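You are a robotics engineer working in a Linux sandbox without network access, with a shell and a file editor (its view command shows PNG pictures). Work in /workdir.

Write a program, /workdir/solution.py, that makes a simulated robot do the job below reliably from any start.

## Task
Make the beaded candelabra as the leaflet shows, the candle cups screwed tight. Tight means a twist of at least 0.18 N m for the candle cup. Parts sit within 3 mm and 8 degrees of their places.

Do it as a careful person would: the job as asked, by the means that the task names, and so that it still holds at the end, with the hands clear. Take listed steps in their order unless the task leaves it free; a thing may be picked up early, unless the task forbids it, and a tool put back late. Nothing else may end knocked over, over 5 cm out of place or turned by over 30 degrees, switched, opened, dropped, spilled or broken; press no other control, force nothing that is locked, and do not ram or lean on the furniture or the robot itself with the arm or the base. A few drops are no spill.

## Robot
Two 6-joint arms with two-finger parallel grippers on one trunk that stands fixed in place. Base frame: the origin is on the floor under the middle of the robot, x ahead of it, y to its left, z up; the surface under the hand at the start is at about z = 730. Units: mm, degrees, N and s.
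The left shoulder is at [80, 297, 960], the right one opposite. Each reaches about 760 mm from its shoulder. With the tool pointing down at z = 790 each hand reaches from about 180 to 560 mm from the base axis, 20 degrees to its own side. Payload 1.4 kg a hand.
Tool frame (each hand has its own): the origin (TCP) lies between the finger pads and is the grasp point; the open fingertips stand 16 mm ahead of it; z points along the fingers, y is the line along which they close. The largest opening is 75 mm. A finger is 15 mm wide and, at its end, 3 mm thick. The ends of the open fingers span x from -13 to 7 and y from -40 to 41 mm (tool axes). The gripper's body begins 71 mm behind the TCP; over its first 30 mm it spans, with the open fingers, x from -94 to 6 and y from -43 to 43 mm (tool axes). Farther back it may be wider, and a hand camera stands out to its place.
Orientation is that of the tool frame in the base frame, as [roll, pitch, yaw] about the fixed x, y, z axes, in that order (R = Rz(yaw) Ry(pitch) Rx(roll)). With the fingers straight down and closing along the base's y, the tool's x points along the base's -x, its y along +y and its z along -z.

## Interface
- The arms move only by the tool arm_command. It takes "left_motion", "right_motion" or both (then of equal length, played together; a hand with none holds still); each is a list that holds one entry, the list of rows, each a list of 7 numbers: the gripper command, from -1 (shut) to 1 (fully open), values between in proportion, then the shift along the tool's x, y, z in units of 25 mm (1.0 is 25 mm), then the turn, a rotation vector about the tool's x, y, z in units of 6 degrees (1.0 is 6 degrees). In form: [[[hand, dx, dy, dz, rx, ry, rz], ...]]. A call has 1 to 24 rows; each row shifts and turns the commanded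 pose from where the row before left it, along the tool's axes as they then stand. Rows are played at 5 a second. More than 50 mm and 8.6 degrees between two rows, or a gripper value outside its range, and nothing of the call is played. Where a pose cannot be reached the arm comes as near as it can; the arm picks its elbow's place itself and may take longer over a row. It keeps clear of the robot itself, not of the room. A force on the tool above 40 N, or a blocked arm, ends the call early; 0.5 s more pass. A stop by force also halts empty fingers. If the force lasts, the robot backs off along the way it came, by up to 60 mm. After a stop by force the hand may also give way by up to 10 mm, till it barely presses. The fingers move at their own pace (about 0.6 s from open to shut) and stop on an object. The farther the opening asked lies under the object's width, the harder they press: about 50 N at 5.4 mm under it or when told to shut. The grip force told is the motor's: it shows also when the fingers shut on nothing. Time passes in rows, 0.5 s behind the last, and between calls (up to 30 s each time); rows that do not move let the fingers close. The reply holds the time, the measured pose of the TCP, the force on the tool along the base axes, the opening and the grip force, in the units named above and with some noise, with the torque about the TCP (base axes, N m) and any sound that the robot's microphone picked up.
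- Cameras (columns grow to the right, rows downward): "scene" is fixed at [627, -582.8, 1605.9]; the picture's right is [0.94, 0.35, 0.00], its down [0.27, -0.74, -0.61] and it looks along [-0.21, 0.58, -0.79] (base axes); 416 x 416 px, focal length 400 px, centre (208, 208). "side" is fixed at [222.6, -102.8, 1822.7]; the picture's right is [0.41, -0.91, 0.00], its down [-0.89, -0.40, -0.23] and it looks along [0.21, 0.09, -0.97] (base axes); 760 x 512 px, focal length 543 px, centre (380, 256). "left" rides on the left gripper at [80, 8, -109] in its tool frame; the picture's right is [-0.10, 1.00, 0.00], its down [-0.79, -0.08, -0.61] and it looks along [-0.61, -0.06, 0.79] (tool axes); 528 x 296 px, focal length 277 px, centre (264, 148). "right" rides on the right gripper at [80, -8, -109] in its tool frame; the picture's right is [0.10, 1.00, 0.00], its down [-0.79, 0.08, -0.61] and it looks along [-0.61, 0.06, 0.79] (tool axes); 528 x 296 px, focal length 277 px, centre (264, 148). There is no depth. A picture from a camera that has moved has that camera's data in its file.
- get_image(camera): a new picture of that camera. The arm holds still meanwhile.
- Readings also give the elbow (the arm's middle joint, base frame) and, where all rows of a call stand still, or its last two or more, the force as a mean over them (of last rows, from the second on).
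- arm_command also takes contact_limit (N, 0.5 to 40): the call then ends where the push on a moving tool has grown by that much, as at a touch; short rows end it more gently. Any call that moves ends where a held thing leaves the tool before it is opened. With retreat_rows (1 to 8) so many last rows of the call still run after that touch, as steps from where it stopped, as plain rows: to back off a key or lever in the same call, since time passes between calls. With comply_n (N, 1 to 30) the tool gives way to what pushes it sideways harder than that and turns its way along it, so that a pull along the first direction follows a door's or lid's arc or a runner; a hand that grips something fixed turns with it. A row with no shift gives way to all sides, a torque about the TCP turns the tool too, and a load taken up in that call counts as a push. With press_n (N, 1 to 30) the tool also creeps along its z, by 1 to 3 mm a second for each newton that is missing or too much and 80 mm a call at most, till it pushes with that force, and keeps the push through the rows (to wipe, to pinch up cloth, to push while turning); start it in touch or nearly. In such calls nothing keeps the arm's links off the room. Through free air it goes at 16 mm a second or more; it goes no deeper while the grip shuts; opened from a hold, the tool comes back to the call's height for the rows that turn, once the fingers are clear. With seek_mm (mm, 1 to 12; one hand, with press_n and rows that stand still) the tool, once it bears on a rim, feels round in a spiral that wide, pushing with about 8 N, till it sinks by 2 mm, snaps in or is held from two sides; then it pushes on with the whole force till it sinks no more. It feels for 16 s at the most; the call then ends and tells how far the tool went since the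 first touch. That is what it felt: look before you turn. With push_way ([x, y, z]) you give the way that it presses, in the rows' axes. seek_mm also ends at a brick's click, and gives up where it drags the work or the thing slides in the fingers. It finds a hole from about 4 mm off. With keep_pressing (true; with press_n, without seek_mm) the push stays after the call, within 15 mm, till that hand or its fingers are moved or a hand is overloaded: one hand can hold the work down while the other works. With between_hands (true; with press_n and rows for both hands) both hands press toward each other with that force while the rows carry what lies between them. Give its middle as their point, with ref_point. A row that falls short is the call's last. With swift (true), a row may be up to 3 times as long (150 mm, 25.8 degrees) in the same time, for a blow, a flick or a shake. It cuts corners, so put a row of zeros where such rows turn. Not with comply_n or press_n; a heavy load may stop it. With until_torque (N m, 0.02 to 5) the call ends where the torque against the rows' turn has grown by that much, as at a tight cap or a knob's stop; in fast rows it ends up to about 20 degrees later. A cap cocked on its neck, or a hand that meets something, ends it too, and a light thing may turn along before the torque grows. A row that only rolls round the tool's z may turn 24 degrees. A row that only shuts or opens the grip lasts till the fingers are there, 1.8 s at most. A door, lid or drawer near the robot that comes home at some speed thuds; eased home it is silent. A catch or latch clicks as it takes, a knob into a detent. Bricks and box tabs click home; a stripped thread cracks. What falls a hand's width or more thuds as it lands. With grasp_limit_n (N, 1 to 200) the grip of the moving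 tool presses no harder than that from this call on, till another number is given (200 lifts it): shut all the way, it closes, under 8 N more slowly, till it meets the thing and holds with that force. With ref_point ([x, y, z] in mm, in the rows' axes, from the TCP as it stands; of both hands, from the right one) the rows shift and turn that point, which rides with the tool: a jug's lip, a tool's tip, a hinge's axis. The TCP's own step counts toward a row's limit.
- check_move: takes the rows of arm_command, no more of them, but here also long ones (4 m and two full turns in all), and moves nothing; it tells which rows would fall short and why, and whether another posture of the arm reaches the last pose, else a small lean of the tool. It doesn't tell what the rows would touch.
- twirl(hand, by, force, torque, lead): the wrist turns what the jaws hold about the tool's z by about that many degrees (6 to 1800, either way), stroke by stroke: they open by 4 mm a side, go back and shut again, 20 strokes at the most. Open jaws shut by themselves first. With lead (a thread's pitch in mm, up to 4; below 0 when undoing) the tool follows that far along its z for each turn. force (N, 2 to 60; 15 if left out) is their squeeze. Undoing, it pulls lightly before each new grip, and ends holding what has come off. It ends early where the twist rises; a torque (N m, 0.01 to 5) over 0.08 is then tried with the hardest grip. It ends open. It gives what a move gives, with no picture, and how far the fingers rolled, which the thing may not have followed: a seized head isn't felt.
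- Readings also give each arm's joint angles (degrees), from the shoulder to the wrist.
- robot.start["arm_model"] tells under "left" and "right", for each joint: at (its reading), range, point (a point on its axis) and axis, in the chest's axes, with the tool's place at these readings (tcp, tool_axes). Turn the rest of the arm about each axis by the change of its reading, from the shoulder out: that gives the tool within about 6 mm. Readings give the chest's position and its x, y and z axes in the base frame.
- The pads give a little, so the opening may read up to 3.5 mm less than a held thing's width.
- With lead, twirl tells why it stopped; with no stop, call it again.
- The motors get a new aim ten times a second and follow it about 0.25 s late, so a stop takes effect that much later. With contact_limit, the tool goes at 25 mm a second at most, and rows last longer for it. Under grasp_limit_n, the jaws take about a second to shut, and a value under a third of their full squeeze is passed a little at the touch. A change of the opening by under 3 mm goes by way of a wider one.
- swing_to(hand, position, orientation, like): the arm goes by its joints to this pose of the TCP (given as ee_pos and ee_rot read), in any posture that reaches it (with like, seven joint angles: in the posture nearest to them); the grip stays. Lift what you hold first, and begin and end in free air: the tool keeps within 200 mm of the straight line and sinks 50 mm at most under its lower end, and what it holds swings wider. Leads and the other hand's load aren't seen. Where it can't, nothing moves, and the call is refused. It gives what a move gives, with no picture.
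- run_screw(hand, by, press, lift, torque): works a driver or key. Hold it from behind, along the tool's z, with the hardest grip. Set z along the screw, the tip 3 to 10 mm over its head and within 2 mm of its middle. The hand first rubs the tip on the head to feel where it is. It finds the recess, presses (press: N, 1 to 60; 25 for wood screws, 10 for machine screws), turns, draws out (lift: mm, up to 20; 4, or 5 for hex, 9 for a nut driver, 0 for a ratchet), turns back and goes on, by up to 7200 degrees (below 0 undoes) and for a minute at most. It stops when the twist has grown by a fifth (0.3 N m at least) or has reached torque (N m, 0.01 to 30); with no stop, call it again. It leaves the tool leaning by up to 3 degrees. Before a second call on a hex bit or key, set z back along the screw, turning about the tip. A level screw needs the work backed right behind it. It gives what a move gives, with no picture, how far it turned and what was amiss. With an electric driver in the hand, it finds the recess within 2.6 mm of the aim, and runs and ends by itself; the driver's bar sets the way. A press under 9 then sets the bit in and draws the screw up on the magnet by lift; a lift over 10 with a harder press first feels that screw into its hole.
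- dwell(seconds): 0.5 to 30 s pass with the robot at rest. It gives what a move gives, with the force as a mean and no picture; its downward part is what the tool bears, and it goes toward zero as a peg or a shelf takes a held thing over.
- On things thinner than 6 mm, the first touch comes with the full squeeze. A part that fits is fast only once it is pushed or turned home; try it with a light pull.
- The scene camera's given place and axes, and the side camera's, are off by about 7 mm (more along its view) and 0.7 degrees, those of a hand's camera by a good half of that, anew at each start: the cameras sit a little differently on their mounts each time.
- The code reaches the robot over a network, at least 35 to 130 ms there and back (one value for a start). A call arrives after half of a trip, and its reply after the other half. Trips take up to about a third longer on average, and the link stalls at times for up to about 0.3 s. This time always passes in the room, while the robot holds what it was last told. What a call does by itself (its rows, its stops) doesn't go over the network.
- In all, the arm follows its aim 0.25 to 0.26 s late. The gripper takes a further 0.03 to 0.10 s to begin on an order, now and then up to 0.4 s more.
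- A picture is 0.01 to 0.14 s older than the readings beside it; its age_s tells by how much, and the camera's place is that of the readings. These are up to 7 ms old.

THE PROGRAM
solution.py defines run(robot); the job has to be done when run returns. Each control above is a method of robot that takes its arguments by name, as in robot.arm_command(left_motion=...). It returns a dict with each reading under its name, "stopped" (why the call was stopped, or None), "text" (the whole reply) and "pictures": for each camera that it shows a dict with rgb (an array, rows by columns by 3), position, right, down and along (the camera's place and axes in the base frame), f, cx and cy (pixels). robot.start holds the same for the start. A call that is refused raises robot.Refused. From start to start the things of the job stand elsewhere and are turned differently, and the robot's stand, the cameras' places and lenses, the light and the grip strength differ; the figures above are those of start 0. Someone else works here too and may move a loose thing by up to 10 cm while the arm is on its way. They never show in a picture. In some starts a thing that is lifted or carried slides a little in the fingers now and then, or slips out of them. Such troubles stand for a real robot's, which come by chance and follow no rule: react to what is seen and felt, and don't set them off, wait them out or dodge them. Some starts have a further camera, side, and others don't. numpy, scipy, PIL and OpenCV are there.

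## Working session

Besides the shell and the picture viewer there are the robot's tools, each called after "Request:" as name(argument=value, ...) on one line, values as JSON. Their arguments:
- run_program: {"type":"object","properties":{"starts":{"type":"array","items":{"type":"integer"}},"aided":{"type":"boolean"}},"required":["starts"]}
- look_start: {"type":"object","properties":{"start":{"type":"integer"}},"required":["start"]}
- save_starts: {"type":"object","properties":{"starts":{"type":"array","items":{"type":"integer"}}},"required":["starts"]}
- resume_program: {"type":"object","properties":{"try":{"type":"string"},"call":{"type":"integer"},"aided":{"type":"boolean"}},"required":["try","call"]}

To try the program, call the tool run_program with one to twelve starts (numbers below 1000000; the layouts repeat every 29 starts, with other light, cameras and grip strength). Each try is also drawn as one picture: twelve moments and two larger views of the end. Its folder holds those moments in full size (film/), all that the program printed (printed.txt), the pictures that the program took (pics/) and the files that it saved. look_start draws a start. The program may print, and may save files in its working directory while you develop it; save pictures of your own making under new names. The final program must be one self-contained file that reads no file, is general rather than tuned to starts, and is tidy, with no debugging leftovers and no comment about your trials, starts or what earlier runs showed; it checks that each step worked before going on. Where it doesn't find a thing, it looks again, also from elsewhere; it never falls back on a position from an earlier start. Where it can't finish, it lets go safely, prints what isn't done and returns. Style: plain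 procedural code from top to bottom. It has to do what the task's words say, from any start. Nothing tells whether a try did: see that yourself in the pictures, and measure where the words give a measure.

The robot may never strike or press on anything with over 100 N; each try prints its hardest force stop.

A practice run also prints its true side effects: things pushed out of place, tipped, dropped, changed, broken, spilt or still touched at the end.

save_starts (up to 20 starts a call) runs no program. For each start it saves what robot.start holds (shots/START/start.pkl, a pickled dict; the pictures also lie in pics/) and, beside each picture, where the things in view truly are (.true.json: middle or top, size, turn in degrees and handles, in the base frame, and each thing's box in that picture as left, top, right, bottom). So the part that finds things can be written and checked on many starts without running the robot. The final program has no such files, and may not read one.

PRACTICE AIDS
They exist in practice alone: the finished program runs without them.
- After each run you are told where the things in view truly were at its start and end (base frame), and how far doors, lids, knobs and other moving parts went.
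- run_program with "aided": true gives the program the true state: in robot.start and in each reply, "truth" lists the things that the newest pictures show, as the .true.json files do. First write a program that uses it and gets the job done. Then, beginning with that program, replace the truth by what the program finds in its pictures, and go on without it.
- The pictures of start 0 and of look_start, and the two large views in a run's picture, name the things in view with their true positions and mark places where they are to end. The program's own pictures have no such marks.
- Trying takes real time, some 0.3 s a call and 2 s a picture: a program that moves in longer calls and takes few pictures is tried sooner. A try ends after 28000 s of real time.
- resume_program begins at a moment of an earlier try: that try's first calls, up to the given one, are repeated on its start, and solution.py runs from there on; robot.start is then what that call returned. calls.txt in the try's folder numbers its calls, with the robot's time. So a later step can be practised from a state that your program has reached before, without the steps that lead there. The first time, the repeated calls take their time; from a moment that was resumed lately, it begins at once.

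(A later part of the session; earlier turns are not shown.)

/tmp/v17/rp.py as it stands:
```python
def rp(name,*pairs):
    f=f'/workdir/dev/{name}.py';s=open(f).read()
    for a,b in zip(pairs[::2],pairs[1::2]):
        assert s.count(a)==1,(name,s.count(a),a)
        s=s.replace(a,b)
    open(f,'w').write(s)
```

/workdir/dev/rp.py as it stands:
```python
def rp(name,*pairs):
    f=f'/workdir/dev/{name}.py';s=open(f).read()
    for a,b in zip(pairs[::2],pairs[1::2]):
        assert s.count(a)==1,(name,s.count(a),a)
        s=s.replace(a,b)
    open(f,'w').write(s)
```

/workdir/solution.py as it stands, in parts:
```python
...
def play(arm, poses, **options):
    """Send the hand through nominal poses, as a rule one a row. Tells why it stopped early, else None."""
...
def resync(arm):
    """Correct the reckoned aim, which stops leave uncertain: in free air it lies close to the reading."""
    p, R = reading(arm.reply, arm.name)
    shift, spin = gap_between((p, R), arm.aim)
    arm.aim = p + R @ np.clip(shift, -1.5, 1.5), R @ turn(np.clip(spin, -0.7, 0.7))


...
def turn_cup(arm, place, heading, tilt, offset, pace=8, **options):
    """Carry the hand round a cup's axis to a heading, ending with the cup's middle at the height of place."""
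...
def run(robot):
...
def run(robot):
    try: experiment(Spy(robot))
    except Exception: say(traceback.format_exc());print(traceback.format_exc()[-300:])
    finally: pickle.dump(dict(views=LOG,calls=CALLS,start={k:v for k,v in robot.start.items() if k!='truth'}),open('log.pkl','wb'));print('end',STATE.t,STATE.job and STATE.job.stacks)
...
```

```bash
cd /workdir/dev; python3 - <<'EOF'
from rp import rp
rp('mov','''    play(arm, [arm.aim] * 2)
    resync(arm)
''','''    play(arm, [arm.aim] * 2)
''')
rp('job','''            turn_cup(arm, place, run[(len(run) - 4) // 2 if firm else 0], tilt, offset)
''','''            turn_cup(arm, place, run[(len(run) - 4) // 2 if firm else 0], tilt, offset)
            resync(arm)
''','turned < 1900','turned < 2600')
EOF
sed -n '1,80p' cal.py; cd ..; python3 dev/mk.py; awk 'length>120{print FILENAME": "FNR}' solution.py; python3 - <<'EOF'
import ast,re
src=open('/workdir/solution.py').read();t=ast.parse(src)
names=[]
for n in t.body:
    if isinstance(n,ast.FunctionDef): names.append(n.name)
    elif isinstance(n,ast.Assign): names+=[x.id for tg in n.targets for x in ast.walk(tg) if isinstance(x,ast.Name)]
    elif isinstance(n,(ast.Import,ast.ImportFrom)): names+=[a.asname or a.name for a in n.names]
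used=[x.id for x in ast.walk(t) if isinstance(x,ast.Name) and isinstance(x.ctx,ast.Load)]
print('unused',[n for n in names if n not in used],'dups',{n for n in names if names.count(n)>1})
import builtins
for f in t.body:
    if isinstance(f,ast.FunctionDef):
        st={x.id for x in ast.walk(f) if isinstance(x,ast.Name) and isinstance(x.ctx,ast.Store)}|{a.arg for x in ast.walk(f) if isinstance(x,ast.arguments) for a in x.args+[x.kwarg]*bool(x.kwarg)+[x.vararg]*bool(x.vararg)}|{x.name for x in ast.walk(f) if isinstance(x,(ast.FunctionDef,ast.ExceptHandler)) and x is not f}
        ld={x.id for x in ast.walk(f) if isinstance(x,ast.Name) and isinstance(x.ctx,ast.Load)}
        if st-ld-{'_'}: print(f.name,'unused local',st-ld-{'_'})
        if ld-st-set(names)-set(dir(builtins)): print(f.name,'UNDEFINED',ld-st-set(names)-set(dir(builtins)))
        if st&set(names): print(f.name,'shadows',st&set(names))
EOF
```

```text
# ---------------------------------------------------------------- finding the base and the parts

NEEDED = {"blue": 3, "green": 1, "red": 2, "orange": 3, "white": 3, "dish": 3, "cup": 3}
TABLE, TRAY_TOP, RIM_TOP, BASE_TOP, COLLAR_TOP = 730.0, 739.0, 744.0, 757.0, 760.0
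TRAY, BASE = np.array([136.0, 300]), np.array([37.0, 114])
ROD_SPACING, ROD_RADIUS = 78.0, 3.0
ROD_TIP = {-1: 831.5, 0: 897.5, 1: 831.5}
GRID = np.stack(np.meshgrid(np.arange(220, 850, 3.0), np.arange(-580, 580, 3.0), [0], indexing="ij"), -1)[:, :, 0]


def on_base(base, points):
    """Points of the candelabra's own frame (heights as they are) in the robot's; base is x, y and yaw."""
    return np.asarray(points) @ about(2, base[2]).T + [base[0], base[1], 0]


def off_base(base, points):
    return (points - [base[0], base[1], 0]) @ about(2, base[2])


def rod_point(base, rod, height):
    return on_base(base, [0, rod * ROD_SPACING, height])


def ground(job, places):
    """Height of what lies under places, and the distance to the nearest step in it."""
    tray = (np.abs(off_base(job.tray, places)[..., :2]) - TRAY).max(-1)
    slab = (np.abs(off_base(job.base, places)[..., :2]) - BASE).max(-1)
    return np.where(slab < 0, BASE_TOP, np.where(tray < 0, TRAY_TOP, TABLE)), np.minimum(abs(tray), abs(slab))


def from_above(views, colour, height):
    """The table as these views show it from above: a grid at this height, and the likeness to a colour on it."""
    grid = GRID + np.multiply.outer(height, UP)
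    total, weight = np.zeros(grid.shape[:2], np.float32), np.full(grid.shape[:2], 1e-3, np.float32)
    for view in views:
        pixels = project(view.camera, grid)
        distance = np.linalg.norm(grid - view.camera[0], axis=-1)
        seen = sample(view.free, pixels) * np.minimum(250 / distance, 1.3) ** 4 * (distance < 520)
        total += seen * sample(likeness(view.tone, colour), pixels)
        weight += seen
    return grid, total / weight


def ring_mean(image, inner, outer):
    """Mean of a grid's values from inner to outer mm round each of its places."""
    radius = 3 * np.hypot(*np.mgrid[-7:8, -7:8])
    ring = (radius >= inner) & (radius < outer)
    return cv2.filter2D(image, -1, ring / ring.sum())


def guesses(views, kind, floor):
    """Places of a kind of part, the likeliest first: a blob of its colour, or for a white bead a pale ring."""
    form = SHAPES[kind]
    if kind == "white":
        grid, pale = from_above(views, "pale", floor + 2 * form.half)
        blob = ring_mean(pale, 5, 10) - np.maximum(pale, ring_mean(pale, 13, 19))
        grid, least = grid - form.half * UP, 0.003
    else:
        grid, colour = from_above(views, form.colour, floor + form.half)
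        blob = cv2.GaussianBlur(colour, (0, 0), form.radius / 5) - cv2.GaussianBlur(colour, (0, 0), form.radius / 2)
        least = 0.06
    peaks = (blob == cv2.dilate(blob, np.ones((9, 9)))) & (blob > least)
    return grid[peaks][np.argsort(-blob[peaks])]


def fuse(sightings, guess, spread):
    """The place that several sightings and a guess agree on."""
    total = np.diag(1 / np.square(spread))
    pull = total @ guess
    for s in sightings:
        weight = np.linalg.inv(4 * np.linalg.inv(s.information + 1e-4 * np.eye(3)) + 0.5 * np.eye(3))
        total, pull = total + weight, pull + weight @ s.centre
    return np.linalg.solve(total, pull)


def examine(views, kind, guess, axis=UP, reach=12, slack=6):
    """A part of this kind as the views show it within reach mm of a guess whose height is good to slack mm."""
    centre = guess
1883 lines
unused [] dups set()
inverse shadows {'swing'}
shape UNDEFINED {'hold', 'marks'}
see_base unused local {'row'}
rake unused local {'R'}
stroke_plan shadows {'run'}
screw shadows {'run'}
```

```bash
cd /workdir; ls dev | head -100; wc -l dev/arm.py dev/mov.py dev/vis.py dev/cal.py dev/plan.py dev/sv.py dev/job.py; cat dev/mk.py
```

```text
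arm.py
bases.pkl
bases.py
build.sh
cal.py
cal0.py
cal1.py
cal2.py
cal3.py
cal4.py
cal_old.py
colstat.py
common.py
crops.py
dbg.py
e1.py
e2.py
e3.py
errs.pkl
far.py
fing.py
fit36.pkl
geo.py
geo2.py
job.py
kin.py
known.py
lg.py
lib0.py
lin38.pkl
looks.pkl
marks.pkl
mk.py
mov.py
mx.py
off.py
old
plan.py
pnp0.py
reach.py
refit.py
rep.py
rp.py
sheet.py
show.py
sv.py
t1.py
t2.py
t3.py
t4.py
t5.py
t6.py
t7.py
t8.py
t9.py
v1.py
v2.py
v3.py
v4.py
v5.py
v6.py
vis.py
vis0.py
vis_old.py
w1.py
w10.py
w11.py
w12.py
w13.py
w14.py
w15.py
w16.py
w17.py
w18.py
w19.py
w2.py
w20.py
w21.py
w22.py
w23.py
w24.py
w25.py
w26.py
w27.py
w28.py
w29.py
w3.py
w30.py
w31.py
w32.py
w33.py
w34.py
w35.py
w36.py
w37.py
w38.py
w39.py
w4.py
w40.py
w41.py
  158 dev/arm.py
  126 dev/mov.py
  321 dev/vis.py
  321 dev/cal.py
  329 dev/plan.py
  186 dev/sv.py
  442 dev/job.py
 1883 total
# usage: mk.py experiment.py  -> solution.py with logging; which(robot) gives the saved start nearest to this one
import sys,os;sys.path.insert(0,'/workdir/dev');import common
from off import source
K={s:[*common.load(s)[0]['left_ee_pos'],*common.load(s)[0]['right_ee_pos']] for s in range(40)}
extra=''.join(source(n) for n in sys.argv[1:])
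if extra: extra+=f'\nKEYS={K}\ndef which(robot): return min(KEYS,key=lambda s:np.linalg.norm(np.array(KEYS[s])-[*robot.start["left_ee_pos"],*robot.start["right_ee_pos"]]))\n'
s=source('arm','mov','vis','cal','plan','sv','job')+extra
compile(s,'solution.py','exec');open('/workdir/solution.py','w').write(s);print(s.count('\n'),'lines')
if extra:
    import pickle,glob,numpy as np
    C={}
    for f in glob.glob('/workdir/runs/*/cal.pkl'):
        E,base,P,leaf=pickle.load(open(f,'rb'));r=lambda x:np.round(x,2).tolist()
        C[int(f.split('start')[1].split('/')[0])]=(r(E),r(base),[(k,r(c)) for k,c in P],r(leaf))
    open('/workdir/solution.py','a').write(f'''CACHE={C}
def cached(robot):
    E,base,P,leaf=CACHE[which(robot)]
    job=SimpleNamespace(arms=[make_arm(robot,n) for n in("left","right")],busy=None,letdowns=[],failed_poses=[],held=None,stacks={{r:[] for r in ROD_TIP}},base=np.array(base),tray=np.array(base),leaflet=np.array(leaf),
        parts=[SimpleNamespace(kind=k,centre=np.array(c),axis=UP,failures=0) for k,c in P])
    for a,e in zip(job.arms,E): a.errors=np.array(e);swing(a,station(a,*PARKED))
    STATE.job=job;return job
''')
```

```bash
cd /workdir; cat dev/arm.py dev/mov.py
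```

```text
import itertools
from types import SimpleNamespace

import cv2
import numpy as np
from scipy.optimize import least_squares
from scipy.spatial.transform import Rotation

UP = np.array([0.0, 0.0, 1.0])
CROSS = np.array([np.cross(np.eye(3), axis) for axis in np.eye(3)])

# ---------------------------------------------------------------- arm model

FLANGE = np.array([[0.0, 0, 1], [0, 1, 0], [-1, 0, 0]])
WRIST_TO_TCP = np.array([44.0, 0, 166.3])
# Spread and usual size of each error of an arm: joint zeros, place and lean of its foot,
# joint gains, sag, and the place and turn of its camera.
SPREAD = np.array([0.7, 0.7, 0.8, 4, 2.5, 3] + [1.5] * 3 + [0.25] * 2 + [0.2] * 6 + [0.4] * 3 + [4] * 3 + [0.4] * 3)
USUAL = np.array([0, -0.47, 0.35, 0, 0, 0] + [-0.3, 0, 0.5] + [0, -0.92] + [0.16, -0.13, -0.16, -0.09, -0.56, -0.08]
                 + [0.17, 0, 0.42] + [0] * 6)
LIMITS = np.array([(-100, 100), (-20, 110), (20, 156), (-80, 84), (-80, 80), (-114, 114)])
STRAIGHT_ELBOW = np.degrees(np.arctan2(60, 245))
HAND_CAMERA = np.array([87.0, 0, -119])


def turn(vector):
    """Rotation matrix (or matrices) of a rotation vector in degrees."""
    return Rotation.from_rotvec(vector, degrees=True).as_matrix()


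def about(axis, angle):
    """Rotation matrix (or matrices) about the x, y or z axis."""
    angle = np.radians(angle)[..., None, None]
    return np.eye(3) + np.sin(angle) * CROSS[axis] + (1 - np.cos(angle)) * (CROSS[axis] @ CROSS[axis])


def angle_of(R):
    return Rotation.from_matrix(R).as_rotvec(degrees=True)


def attitude(heading, tilt):
    """Tool axes with level jaws, the fingers leaning from straight down toward heading."""
    return about(2, heading) @ about(1, -tilt) @ np.diag([-1.0, 1, -1])


def heading_of(R):
    return np.degrees(np.arctan2(-R[0, 1], R[1, 1]))


def ahead_of(R):
    """The level direction in which the tool faces."""
    return about(2, heading_of(R))[:, 0]


def forward(arm, q):
    """Nominal pose of the TCP for joint angles q (one set or many)."""
    q = np.moveaxis(q, -1, 0)
    R = about(2, q[0])
    p = arm.shoulder + R @ [20, 0, 0]
    for angle, link in ((q[1], [0, 0, 264]), (q[2] - 90, [245, 0, 60]), (q[3], [74, 0, 0])):
        R = R @ about(1, angle)
        p = p + R @ link
    R = R @ about(2, q[4]) @ about(0, q[5]) @ FLANGE
    return p + R @ WRIST_TO_TCP, R


def inverse(arm, p, R):
    """Nominal joint angles for a pose; a pose too far away gives the stretched arm."""
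    w = p - arm.shoulder - R @ WRIST_TO_TCP
    swing = np.arctan2(w[1], w[0])
    M = about(2, -np.degrees(swing)) @ R
    yaw, pitch = np.arcsin(M[1, 2]), np.arctan2(-M[2, 2], M[0, 2])
    N = (about(1, np.degrees(pitch)) @ about(2, np.degrees(yaw))).T @ M
    u, v = np.hypot(w[0], w[1]) - 20 - 74 * np.cos(pitch), w[2] + 74 * np.sin(pitch)
    upper, fore = 264, np.hypot(245, 60)
    bend = np.arccos(np.clip((u * u + v * v - upper ** 2 - fore ** 2) / (2 * upper * fore), -1, 1))
    lift = np.arctan2(u, v) - np.arctan2(fore * np.sin(bend), upper + fore * np.cos(bend))
    elbow = bend + np.radians(STRAIGHT_ELBOW)
    return np.degrees([swing, lift, elbow, pitch - lift - elbow + np.pi / 2, yaw, np.arctan2(N[1, 0], -N[2, 0])])


def true_joints(q, errors):
    level = np.radians(np.cumsum(q[..., 1:4], -1) - [0, 90, 90])
    hand = np.cos(level[..., 2])
    fore = np.cos(level[..., 1] - 0.24) + 0.3 * hand
    q = q + errors[:6] + errors[11:17] * (q - [0, 25, 85, 50, 0, 0]) / 50
    q[..., 1:4] += errors[17:20] * np.stack([np.sin(level[..., 0]) + 0.7 * fore - 1, fore - 1, hand - 0.3], -1)
    return q


def true_pose(arm, q, errors):
    """Where the tool truly is when its joints read q."""
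    lean = turn([errors[9], errors[10], 0])
    p, R = forward(arm, true_joints(q, errors))
    middle = forward(arm, true_joints(arm.middle, errors))[0]
    return (p - middle) @ lean.T + forward(arm, arm.middle)[0] + errors[6:9], lean @ R


def camera_pose(arm, q, errors):
    p, R = true_pose(arm, q, errors)
    return p + R @ (arm.mount[0] + errors[20:23]), R @ arm.mount[1] @ turn(errors[23:26])


def within_limits(q, margin=0):
    return bool(np.all(np.abs(q - LIMITS.mean(1)) < np.ptp(LIMITS, axis=1) / 2 - margin))


def room_behind(p, R):
    """How far the hand can be drawn toward the robot before its camera meets the robot's body."""
    return (p + R @ HAND_CAMERA)[0] - 188


def joints_for(arm, p, R, margin=0):
    """Joint readings at which the tool truly has this pose, or None if it is out of reach."""
    q = inverse(arm, p, R)
    if not within_limits(q, -3):
        return None
    for _ in range(8):
        reached = true_pose(arm, q, arm.errors)
        if np.linalg.norm(reached[0] - p) < 0.1 and np.abs(reached[1] - R).max() < 0.001:
            free = within_limits(q, margin) and within_limits(true_joints(q, arm.errors), margin)
            return q if free and room_behind(*forward(arm, q)) > 2 * margin else None
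        goal = forward(arm, q)
        q = inverse(arm, goal[0] + p - reached[0], R @ reached[1].T @ goal[1])
    return None


def reading(reply, name):
    return (np.array(reply[name + "_ee_pos"]),
            Rotation.from_euler("xyz", reply[name + "_ee_rot"], degrees=True).as_matrix())


def given_camera(picture):
    axes = np.array([picture["right"], picture["down"], picture["along"]]).T
    return np.array(picture["position"]), Rotation.from_matrix(axes).as_matrix()


def make_arm(robot, name):
    side = 1 if name == "left" else -1
    p, R = reading(robot.start, name)
    place, axes = given_camera(robot.start["pictures"][name])
    arm = SimpleNamespace(robot=robot, name=name, side=side, shoulder=np.array([60.0, 300 * side, 960]),
                          mount=(R.T @ (place - p), R.T @ axes), errors=USUAL,
                          aim=(p, R), grip=1.0, reply=robot.start)
    arm.middle = inverse(arm, np.array([420.0, 280 * side, 850]), attitude(0, 0))
    return arm


def joints_now(arm):
    return inverse(arm, *reading(arm.reply, arm.name))


def pose_now(arm):
    return true_pose(arm, joints_now(arm), arm.errors)


def pose_aimed(arm):
    return true_pose(arm, inverse(arm, *arm.aim), arm.errors)


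# ---------------------------------------------------------------- moving

def gap_between(first, last):
    """Shift and turn from one pose to another, in the first one's axes."""
    return first[1].T @ (last[0] - first[0]), angle_of(first[1].T @ last[1])


def steps_between(first, last, count):
    spin = gap_between(first, last)[1]
    return [(first[0] + (last[0] - first[0]) * s, first[1] @ turn(spin * s)) for s in np.arange(1, count + 1) / count]


def play(arm, poses, **options):
    """Send the hand through nominal poses, as a rule one a row. Tells why it stopped early, else None."""
    steps = [arm.aim]
    for pose in poses:
        shift, spin = np.linalg.norm(gap_between(steps[-1], pose), axis=1)
        steps += steps_between(steps[-1], pose, int(max(shift / 48, spin / 8.4)) + 1)
    for first in range(0, len(steps) - 1, 24):
        path = steps[first:first + 25]
        rows = [[float(value) for value in (arm.grip, *shift / 25, *spin / 6)]
                for shift, spin in map(gap_between, path, path[1:])]
        try:
            arm.reply = arm.robot.arm_command(**{arm.name + "_motion": [rows]}, **options)
        except arm.robot.Refused as refusal:
            return f"refused: {refusal}"
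        stop = arm.reply["stopped"] or ("out of reach" if "out of reach" in arm.reply["text"] else None)
        arm.aim = path[-1]
        if stop:
            p, R = reading(arm.reply, arm.name)
            arm.aim = p, (nearest_on(path, p, R)[1] if "on the row's line" in stop else R)
            return stop
    return None


def nearest_on(path, p, R):
    """The pose along a path of poses that lies nearest to the given one."""
    steps = path[:1] + [step for first, last in zip(path, path[1:]) for step in steps_between(first, last, 20)]
    return min(steps, key=lambda step: np.sum((step[0] - p) ** 2) + 1e4 * np.sum((step[1] - R) ** 2))


def resync(arm):
    """Correct the reckoned aim, which stops leave uncertain: in free air it lies close to the reading."""
    p, R = reading(arm.reply, arm.name)
    shift, spin = gap_between((p, R), arm.aim)
    arm.aim = p + R @ np.clip(shift, -1.5, 1.5), R @ turn(np.clip(spin, -0.7, 0.7))


def paced(arm, first, last):
    """Nominal poses, one a row, on the way from one set of joint readings to another.
    A nearly straight elbow goes slowly, since the hand would swing out of its path."""
    shares = np.linspace(0, 1, 41)
    way = first + shares[:, None] * (last - first)
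    p, R = forward(arm, way)
    rows = np.max([np.linalg.norm(np.diff(p, axis=0), axis=1) / 40,
                   np.linalg.norm(angle_of(np.swapaxes(R[:-1], 1, 2) @ R[1:]), axis=1) / 8.3,
                   np.abs(np.diff(480 / np.maximum(way[:, 2] - STRAIGHT_ELBOW, 5)))], axis=0)
    rows = np.append(0, np.cumsum(rows + 1e-6))
    shares = np.interp(np.linspace(0, rows[-1], int(rows[-1]) + 2)[1:], rows, shares)
    return list(zip(*forward(arm, first + shares[:, None] * (last - first))))


def swing(arm, q):
    """Move by the joints, through free air, to the readings q."""
    halt = play(arm, paced(arm, inverse(arm, *arm.aim), q))
    resync(arm)
    return halt


def follow(arm, poses, **options):
    """Move the tool through true poses, as far as they can be reached."""
    path = [joints_for(arm, p, R, margin=-1) for p, R in poses]
    stops = [inverse(arm, *arm.aim)] + [q for q in path if q is not None]
    halt = play(arm, [pose for a, b in zip(stops, stops[1:]) for pose in paced(arm, a, b)], **options)
    return halt or ("out of reach" if path[-1] is None else None)


def line(arm, p, R=None, pace=20, **options):
    """Move the TCP in a straight line to a true pose."""
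    start = pose_aimed(arm)
    goal = p, start[1] if R is None else R
    shift, spin = np.linalg.norm(gap_between(start, goal), axis=1)
    return follow(arm, steps_between(start, goal, int(max(shift / pace, spin / 7)) + 1), **options)


def trailing(arm):
    return pose_aimed(arm)[0] - pose_now(arm)[0]


def steer(arm, point, goal):
    """Move so that a point of the tool frame comes to a goal, allowing for how the arm now trails its aim."""
    return line(arm, goal - pose_now(arm)[1] @ point + np.clip(trailing(arm), -6, 6))


def sink(arm, depth, force, pace=5):
    """Go straight down, at the most until something pushes back with this force."""
    return line(arm, pose_aimed(arm)[0] - depth * UP, pace=pace, contact_limit=force)


def withdraw(arm, up, back):
    """Draw the hand up and back into free air, or in the nearest such way that the arm allows."""
    p, R = pose_aimed(arm)
    ways = [(up, back), (up, back + 15), (up, back + 30), (0, back + 20), (up, 0)]
    goals = [p + rise * UP - retreat * ahead_of(R) for rise, retreat in ways]
    line(arm, next((goal for goal in goals if joints_for(arm, goal, R) is not None), goals[0]), pace=15)
    resync(arm)


def shut_jaws(arm, force=200):
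    arm.grip = -1.0
    play(arm, [arm.aim], grasp_limit_n=force)


def open_jaws(arm, opening):
    arm.grip = opening / 37.5 - 1
    play(arm, [arm.aim] * 2)


def width(arm):
    return arm.reply[arm.name + "_width"]


def force_on(arm):
    return np.array(arm.reply[arm.name + "_wrist_force"])
```

```bash
cd /workdir; cat dev/job.py
```

```text
# ---------------------------------------------------------------- taking and putting down

def holding(arm, kind):
    return arm.grip == -1 and width(arm) > 1.6 * min(SHAPES[kind].radius, SHAPES[kind].half)


def gripped_well(arm, part):
    """Whether the jaws' opening fits a part that they hold across its middle."""
    spare = width(arm) - 2 * SHAPES[part.kind].radius
    return holding(arm, part.kind) and spare < 3 and (spare > -4 or lean_of(part.kind, part.axis) > 10)


def close_in(arm, part, p, R):
    """Bring the open jaws to their pose round a part, corrected by a last look. Tells whether they got there."""
    if line(arm, p + 4 * UP, R, pace=5, contact_limit=min(15 + 5 * part.failures, 30)):
        return False
    again = sighting(take_view(arm), part.kind, part.centre, part.axis, reach=6)
    if again and again.score > 0.5:
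        centre = fuse(part.sightings + [again], part.centre, [4, 4, 2])
        p, part.centre = p + centre - part.centre, centre
    for _ in range(3):
        steer(arm, np.zeros(3), p)
        if np.hypot(*(pose_now(arm)[0] - p)[:2]) < 1.5:
            break
    # Fingertips that bear hard on the floor wouldn't slide shut.
    for _ in range(3):
        if force_on(arm)[2] > 10:
            line(arm, pose_aimed(arm)[0] + UP)
    return np.linalg.norm(pose_now(arm)[0] - p) < 6


def take(job, way):
    """Take a part as planned. Gives it as held, or None after noting what is different."""
    arm, part = way.arm, way.part
    engage(job, arm)
    job.failed_poses.append(way.pose)
    arm.grip = jaw_gap(part.kind) / 37.5 - 1
    if travel(job, arm, joints_for(arm, *hover_pose(*way.pose))):
        part.failures += 1
        withdraw(arm, 30, 15)
        return None
    seen = look_closely(job, arm, part)
    job.parts = [other for other in job.parts if other is not part] + [seen] * bool(seen)
    if seen is None:
        search(job, part.centre)
        return None
    pose = grasp_pose(seen, way.heading, way.tilt, way.lift)
    if np.linalg.norm(seen.centre - part.centre) > 7 or abs(seen.axis @ part.axis) < 0.95 or pose is None:
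        return None
    # For a flat part, and after a miss, the fingertips go a little farther, and lower where the arm is soft.
    softness = np.interp(np.hypot(*(seen.centre - arm.shoulder)[:2]), [330, 520], [0, 1.5])
    deeper = (2 if part.kind in FLAT else min(seen.failures, 2)) * (ahead_of(pose[1]) - softness * UP)
    seen.failures += 1
    if close_in(arm, seen, pose[0] + deeper, pose[1]):
        # Shut lightly first, lest a part that is caught at its edge shoot away.
        shut_jaws(arm, 8)
        if gripped_well(arm, seen):
            shut_jaws(arm)
        if gripped_well(arm, seen):
            p, R = pose_now(arm)
            job.parts.pop()
            job.failed_poses.pop()
            withdraw(arm, 40, 15)
            return SimpleNamespace(kind=part.kind, centre=(seen.centre - p) @ R * [1, 0, 1], axis=seen.axis @ R,
                                   tilt=way.tilt)
    let_go(arm, part.kind, 40, 15)
    return None


def let_go(arm, kind, up, back):
    open_jaws(arm, jaw_gap(kind))
    withdraw(arm, up, back)


def put_down(job, arm, held):
    """Set the held part down where both arms reach it, upright if that can be done; look for it if it is gone."""
    lost_near = np.append(pose_now(arm)[0][:2], TRAY_TOP)
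    for _ in range(3):
        if not holding(arm, held.kind):
            break
        see_held(take_view(arm), held)
        pose = plan_put(job, arm, held)
        if pose is None:
            continue
        if travel(job, arm, joints_for(arm, *hover_pose(*pose)), load=24):
            lost_near = np.append(pose_now(arm)[0][:2], TRAY_TOP)
            withdraw(arm, 30, 15)
            continue
        middle = pose[0] + pose[1] @ held.centre
        lost_near, before = middle, held.axis
        see_held(take_view(arm), held)
        if before @ held.axis < 0.99:
            continue
        line(arm, middle + 8 * UP - pose[1] @ held.centre, pose[1], pace=8)
        sink(arm, 12, 8, pace=2)
        if holding(arm, held.kind):
            p, R = pose_now(arm)
            axis = UP if lean_of(held.kind, R @ held.axis) < 35 else R @ held.axis
            middle = np.append((p + R @ held.centre)[:2], ground(job, middle)[0] + rest_height(held.kind, axis))
            job.parts.append(SimpleNamespace(kind=held.kind, centre=middle, axis=axis, failures=0))
            return let_go(arm, held.kind, 40, 15)
    if holding(arm, held.kind):
        sink(arm, pose_now(arm)[0][2] - TABLE, 10)
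    let_go(arm, held.kind, 40, 15)
    search(job, lost_near)


def rake(job, parts):
    """Draw one of these parts nearer under the shut fingertips, and find it again. False if there is no way to."""
    way = plan_rake(job, parts)
    if way is None:
        return False
    arm, part = way.arm, way.part
    engage(job, arm)
    shut_jaws(arm)
    halt = travel(job, arm, joints_for(arm, *rake_poses(arm, part, *way.style)[0]))
    poses = rake_poses(arm, part if halt else look_closely(job, arm, part) or part, *way.style)
    job.failed_poses.append(poses[2])
    if not halt and not line(arm, *poses[1], pace=5, contact_limit=15):
        steer(arm, np.zeros(3), poses[1][0])
        for p, R in poses[2:-1]:
            if line(arm, p + np.clip(trailing(arm), -6, 6) * [1, 1, 0], pace=4, contact_limit=25):
                break
    line(arm, np.append(pose_now(arm)[0][:2], poses[-1][0][2]), pace=10)
    resync(arm)
    job.parts = [other for other in job.parts if other is not part]
    search(job, part.centre)
    return True


# ---------------------------------------------------------------- threading

# A hole feels for a rod's tip along this path (ahead, aside and up from the tip), round one probe after another.
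WIGGLE = [(4 * np.sin(k * np.pi / 3) - 1, 1.5 * np.sin(k * np.pi / 4.5), -1 - 0.4 * k) for k in range(13)]
PROBES = [(0, 0), (-1, 0), (-3.5, 0), (2.5, 0), (-1, 1.8), (-5, 0), (-1, -1.8), (4.5, 0)]


def feel_for_tip(arm, kind, foot, tip, probe):
    """Wiggle a part's foot on a rod's tip and push it down. Tells whether the rod went into it."""
    for height in (7, 3):
        steer(arm, foot, tip + probe + height * UP)
    p, R = pose_aimed(arm)
    origin, axes = p - 3 * UP, about(2, heading_of(R))
    follow(arm, [(origin + axes @ step, R) for step in WIGGLE], contact_limit=20)
    off = pose_now(arm)[0] + pose_now(arm)[1] @ foot - tip - probe
    line(arm, origin + (off @ axes[:, 0] - 1) * axes[:, 0] - 13 * UP, pace=3, contact_limit=10)
    off = pose_now(arm)[0] + pose_now(arm)[1] @ foot - tip
    return holding(arm, kind) and -off[2] > (3.5 if kind == "cup" else 7) and np.hypot(*off[:2]) < 6.5


def caught(arm):
    """Whether the held cup withstands a light pull upward, because its thread has taken."""
    p = pose_aimed(arm)[0]
    line(arm, np.append(p[:2], pose_now(arm)[0][2] + 14), pace=5)
    if trailing(arm)[2] < 8.5:
        return False
    line(arm, p, pace=5)
    return True


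def thread(job, arm, held, rod, heading):
    """Bring the held part's hole over a rod and onto it. Tells whether it is on; if not, it is lifted off."""
    form, R = SHAPES[held.kind], attitude(heading, held.tilt)
    over = rod_point(job.base, rod, ROD_TIP[rod] + form.half + 12) - R @ held.centre
    entry = joints_for(arm, over + 12 * UP - 25 * ahead_of(R), R)
    if entry is None:
        entry = joints_for(arm, over + 2 * UP, R)
    if entry is None:
        return False
    if travel(job, arm, entry, load=24) or line(arm, over, R, pace=10) or np.linalg.norm(trailing(arm)) > 10:
        if holding(arm, held.kind):
            withdraw(arm, 30, 15)
            regain_base(job, arm)
        return False
    for probe in PROBES:
        if not holding(arm, held.kind):
            return False
        view = take_view(arm)
        if see_held(view, held) < 0.3 or lean_of(held.kind, view.tool[1] @ held.axis) > 8:
            return False
        covers = held_hulls(view, held)
        tip, sure = see_rod(job, view, rod, covers)
        if sure < 0.45 or np.linalg.norm(tip - rod_point(job.base, rod, ROD_TIP[rod])) > 5:
            see_base(job, [view], covers)
            tip, sure = see_rod(job, view, rod, covers)
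        if sure < 0.3:
            regain_base(job, arm)
            return False
        foot = held.centre - form.half * held.axis * np.sign((R @ held.axis)[2])
        if feel_for_tip(arm, held.kind, foot, tip, about(2, heading) @ [*probe, 0]):
            return True
        if held.kind == "cup" and caught(arm):
            return True
        line(arm, np.append(pose_now(arm)[0][:2], over[2]), pace=6)
        resync(arm)
        steer(arm, foot, tip + 12 * UP)
    return False


def lower(job, arm, held, rod):
    """Take a threaded part down its rod as far as the hand has room, and let it go."""
    p, R = pose_now(arm)
    depths = np.linspace(0, max((p + R @ held.centre)[2] - seat_height(job, held.kind, rod) - 1, 0), 30)
    gaps = clearance([(p - depth * UP, R) for depth in depths], hand_spheres(jaw_gap(held.kind)),
                     obstacles(job, but=rod))
    depth = depths[max(np.cumprod(gaps > min(4, gaps[0] - 1)).sum() - 1, 0)]
    if depth > 1.5:
        sink(arm, depth, 12)
    let_go(arm, held.kind, 5, 35)


# ---------------------------------------------------------------- screwing

# Twists in N m: one that ends a stroke, and one that shows a cup to be tight with room for the reading's error.
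FIRM, TIGHT = 0.2, 0.33
CUP_GAP = 40


def stroke_plan(job, arm, rod, tilt, heading):
    """The run of headings round one at which the hand can hold a cup on its rod, in falling order."""
    heights, offset = seat_height(job, "cup", rod) + np.array([-1, 6]), grip_offset("cup", UP, tilt)
    spheres, boxes, run = hand_spheres(CUP_GAP), obstacles(job, but=rod), []
    for way in (1, -1):
        for count in range(way < 0, 9):
            poses = [rod_pose(job, rod, height, heading + 8 * way * count, tilt, offset) for height in heights]
            if not reachable(arm, poses, STEADY_ELBOW) or clearance(poses, spheres, boxes).min() < 4:
                break
            run.append(heading + 8 * way * count)
    return sorted(run, reverse=True)


def turn_cup(arm, place, heading, tilt, offset, pace=8, **options):
    """Carry the hand round a cup's axis to a heading, ending with the cup's middle at the height of place."""
    p, R = pose_aimed(arm)
    count = int(abs(heading - heading_of(R)) / pace + 0.9) or 1
    headings = np.linspace(heading_of(R), heading, count + 1)[1:]
    heights = np.linspace(p[2] + offset[2], place[2], count + 1)[1:]
    return follow(arm, [(np.append(place[:2], height) - about(2, other) @ offset, attitude(other, tilt))
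                        for other, height in zip(headings, heights)], **options)


def start_thread(job, arm, held, rod):
    """Give a cup that has found its rod a first turn, and let it go."""
    p, R = pose_now(arm)
    place, heading = p + R @ held.centre, heading_of(R)
    offset = (place - p) @ about(2, heading)
    end = min(stroke_plan(job, arm, rod, held.tilt, heading), default=heading)
    turn_cup(arm, place - 3 * UP, end, held.tilt, offset, until_torque=FIRM)
    open_jaws(arm, CUP_GAP)
    turn_cup(arm, place, heading, held.tilt, offset)
    let_go(arm, "cup", 5, 35)


def see_cup(job, arm, rod, place):
    """Where the cup on a rod shows now, or None. The base is followed if it has moved with the cup."""
    view = take_view(arm)
    for reach in (6, 20):
        seen = sighting(view, "cup", place, reach=reach)
        if seen and seen.score > 0.55:
            place = fuse([seen], place, [reach / 2, reach / 2, 1])
            if np.hypot(*(place - rod_point(job.base, rod, 0))[:2]) > 4:
                see_base(job, [view], hulls_of(view.camera, SHAPES["cup"].solids, place))
            return place
    return None


def reach_cup(job, arm, rod, heading, tilt):
    """Bring the open jaws round the cup on a rod. Gives its place, or None."""
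    R, offset = attitude(heading, tilt), about(2, heading) @ grip_offset("cup", UP, tilt)
    place = rod_point(job.base, rod, seat_height(job, "cup", rod) + 3)
    arm.grip = CUP_GAP / 37.5 - 1
    entry = joints_for(arm, place - offset - 35 * ahead_of(R), R)
    if entry is None or travel(job, arm, entry):
        return None
    place = see_cup(job, arm, rod, place)
    return None if place is None or line(arm, place - offset, R, pace=5, contact_limit=15) else place


def tighten(arm, place, tilt, offset):
    """Turn a gripped cup on in small steps. Tells whether it came to resist with the full twist."""
    first = heading_of(pose_aimed(arm)[1])
    for heading in first - np.arange(2, 22, 2):
        follow(arm, [(place - about(2, heading) @ offset, attitude(heading, tilt))] * 3)
        lever = about(2, heading) @ offset / 1000
        if arm.reply[arm.name + "_moment"][2] - np.cross(lever, force_on(arm))[2] > TIGHT:
            return True
    return False


def screw(job, rod):
    """Turn the cup on a rod, stroke by stroke, until it is tight. Tells whether it is."""
    def room(choice):
        arm, tilt = choice
        run = stroke_plan(job, arm, rod, tilt, bearing(arm, rod_point(job.base, rod, 0)))
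        return len(run) + 3 * (arm is job.busy) - abs(tilt - 35) / 12

    arm, tilt = max(itertools.product(job.arms, TILTS[:-2]), key=room)
    engage(job, arm)
    offset, radial = grip_offset("cup", UP, tilt), bearing(arm, rod_point(job.base, rod, 0))
    place, turned, misses, firm, tight = None, 0, 0, False, False
    while not tight and misses < 6 and turned < 2600:
        run = stroke_plan(job, arm, rod, tilt, radial)
        if len(run) < 4:
            break
        if place is None:
            place = reach_cup(job, arm, rod, run[(len(run) // 2 + 2 * misses) % len(run)], tilt)
        if place is not None:
            turn_cup(arm, place, run[(len(run) - 4) // 2 if firm else 0], tilt, offset)
            resync(arm)
            place = see_cup(job, arm, rod, place)
        if place is not None:
            steer(arm, attitude(0, tilt).T @ offset, place)
            shut_jaws(arm)
        if place is None or not holding(arm, "cup"):
            withdraw(arm, 25 * (arm.grip == -1), 35)
            regain_base(job, arm)
            place, misses = None, misses + 1
            continue
        heading = heading_of(pose_now(arm)[1])
        if firm:
            tight, firm, misses = tighten(arm, place - UP, tilt, offset), False, misses + 1
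        else:
            pace = 8 if turned + run[0] - run[-1] < 1200 else 4
            firm = "torque" in (turn_cup(arm, place - 2 * UP, run[-1], tilt, offset, pace, until_torque=FIRM) or "")
        turned += max(heading - heading_of(pose_now(arm)[1]), 20)
        open_jaws(arm, CUP_GAP)
    if place is not None:
        turn_cup(arm, place, radial, tilt, offset)
        withdraw(arm, 10, 35)
    return tight


# ---------------------------------------------------------------- the job

def inspect(job, arm, kind, rod):
    """How far above its place a part shows on a rod, from here or else from elsewhere; None if it doesn't."""
    radial = bearing(arm, rod_point(job.base, rod, 0))
    for swerve in (None, 0, 25, -25):
        if swerve is not None:
            R = attitude(radial + swerve, 35)
            pose = rod_point(job.base, rod, seat_height(job, kind, rod) + 25) - 65 * ahead_of(R), R
            if not reachable(arm, [pose]) or clearance([pose], hand_spheres(width(arm)), obstacles(job)) < 8:
                continue
            travel(job, arm, joints_for(arm, *pose))
        view = take_view(arm)
        if kind == "cup" or swerve is not None:
            see_base(job, [view], hulls_of(view.camera, SHAPES[kind].solids,
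                                           rod_point(job.base, rod, seat_height(job, kind, rod))))
        height = height_seen(job, view, kind, rod)
        if height is not None:
            return height
    return None


def push_home(job, way, rod, height):
    """Take hold again of a part that hangs on its rod, and bring it down."""
    arm, kind = way.arm, way.part.kind
    offset = grip_offset(kind, UP, way.tilt)
    p, R = rod_pose(job, rod, seat_height(job, kind, rod) + height, way.onto.heading, way.tilt, offset)
    entry = joints_for(arm, p - 35 * ahead_of(R), R)
    if entry is not None and not (travel(job, arm, entry) or line(arm, p, R, pace=5, contact_limit=15)):
        shut_jaws(arm)
        lower(job, arm, SimpleNamespace(kind=kind, centre=attitude(0, way.tilt).T @ offset), rod)
    else:
        withdraw(arm, 5, 35)


def needs_raking(way, attempt):
    """Whether there is no way to take a part, or only a doubtful one, which still gets every fourth attempt."""
    return way is None or attempt % 4 < 3 and (way.part.failures > 1 or stretch(way.arm, way.pose) > 8)


def fit_part(job, kind, rod):
    """Get one part of this kind to its place on a rod. Tells whether it is there."""
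    searches, job.failed_poses = 0, []
    for attempt in range(30):
        way = plan_take(job, kind, rod)
        parts = [way.part] if way else [part for part in job.parts if part.kind == kind]
        if needs_raking(way, attempt) and rake(job, parts):
            continue
        if way is None:
            if searches == 2:
                return False
            searches, job.parts = searches + 1, [part for part in job.parts if part.kind != kind]
            search(job, rod_point(job.base, rod, TRAY_TOP))
            continue
        arm, held = way.arm, take(job, way)
        if held is None:
            continue
        if way.onto is None or not thread(job, arm, held, rod, way.onto.heading):
            job.failed_poses += way.onto.poses[:1] if way.onto else []
            put_down(job, arm, held)
            continue
        (start_thread if kind == "cup" else lower)(job, arm, held, rod)
        height = inspect(job, arm, kind, rod)
        if height is None:
            search(job, rod_point(job.base, rod, TRAY_TOP))
            if kind not in missing(job):
                continue
        if kind == "cup":
            height = inspect(job, job.busy, kind, rod) if screw(job, rod) else np.inf
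        elif height is not None and height > 6:
            push_home(job, way, rod, height)
            height = inspect(job, arm, kind, rod)
        if height is None:
            print(f"Not confirmed: no picture shows the {kind} on the {ROD_NAMES[rod]} rod.")
        job.stacks[rod].append(kind)
        return height is None or height < 6
    return False


def clear_the_way(job):
    """Bring out the parts that the hands couldn't get at later on."""
    for attempt in range(12):
        parts = [part for part in job.parts if hemmed_in(job, part)]
        way = plan_shift(job, parts)
        if needs_raking(way, attempt) and rake(job, [way.part] if way else parts):
            continue
        if way is None:
            return
        held = take(job, way)
        if held:
            put_down(job, way.arm, held)


def run(robot):
    job = SimpleNamespace(arms=[make_arm(robot, name) for name in ("left", "right")], busy=None,
                          stacks={rod: [] for rod in ROD_TIP}, letdowns=[], failed_poses=[])
    if not any(calibrate(job, survey(job, shift)) for shift in (0, 1, -1)):
        print("Not done: the candelabra's base was not found, so nothing is assembled.")
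        return
    clear_the_way(job)
    steps = list(STEPS)
    while steps and fit_part(job, *steps[0]):
        steps.pop(0)
    engage(job, None)
    if steps:
        print("Not done:", ", ".join(f"{kind} on the {ROD_NAMES[rod]} rod" for kind, rod in steps))
    else:
        print("Done: all parts are on their rods, and the three cups are tight.")
```

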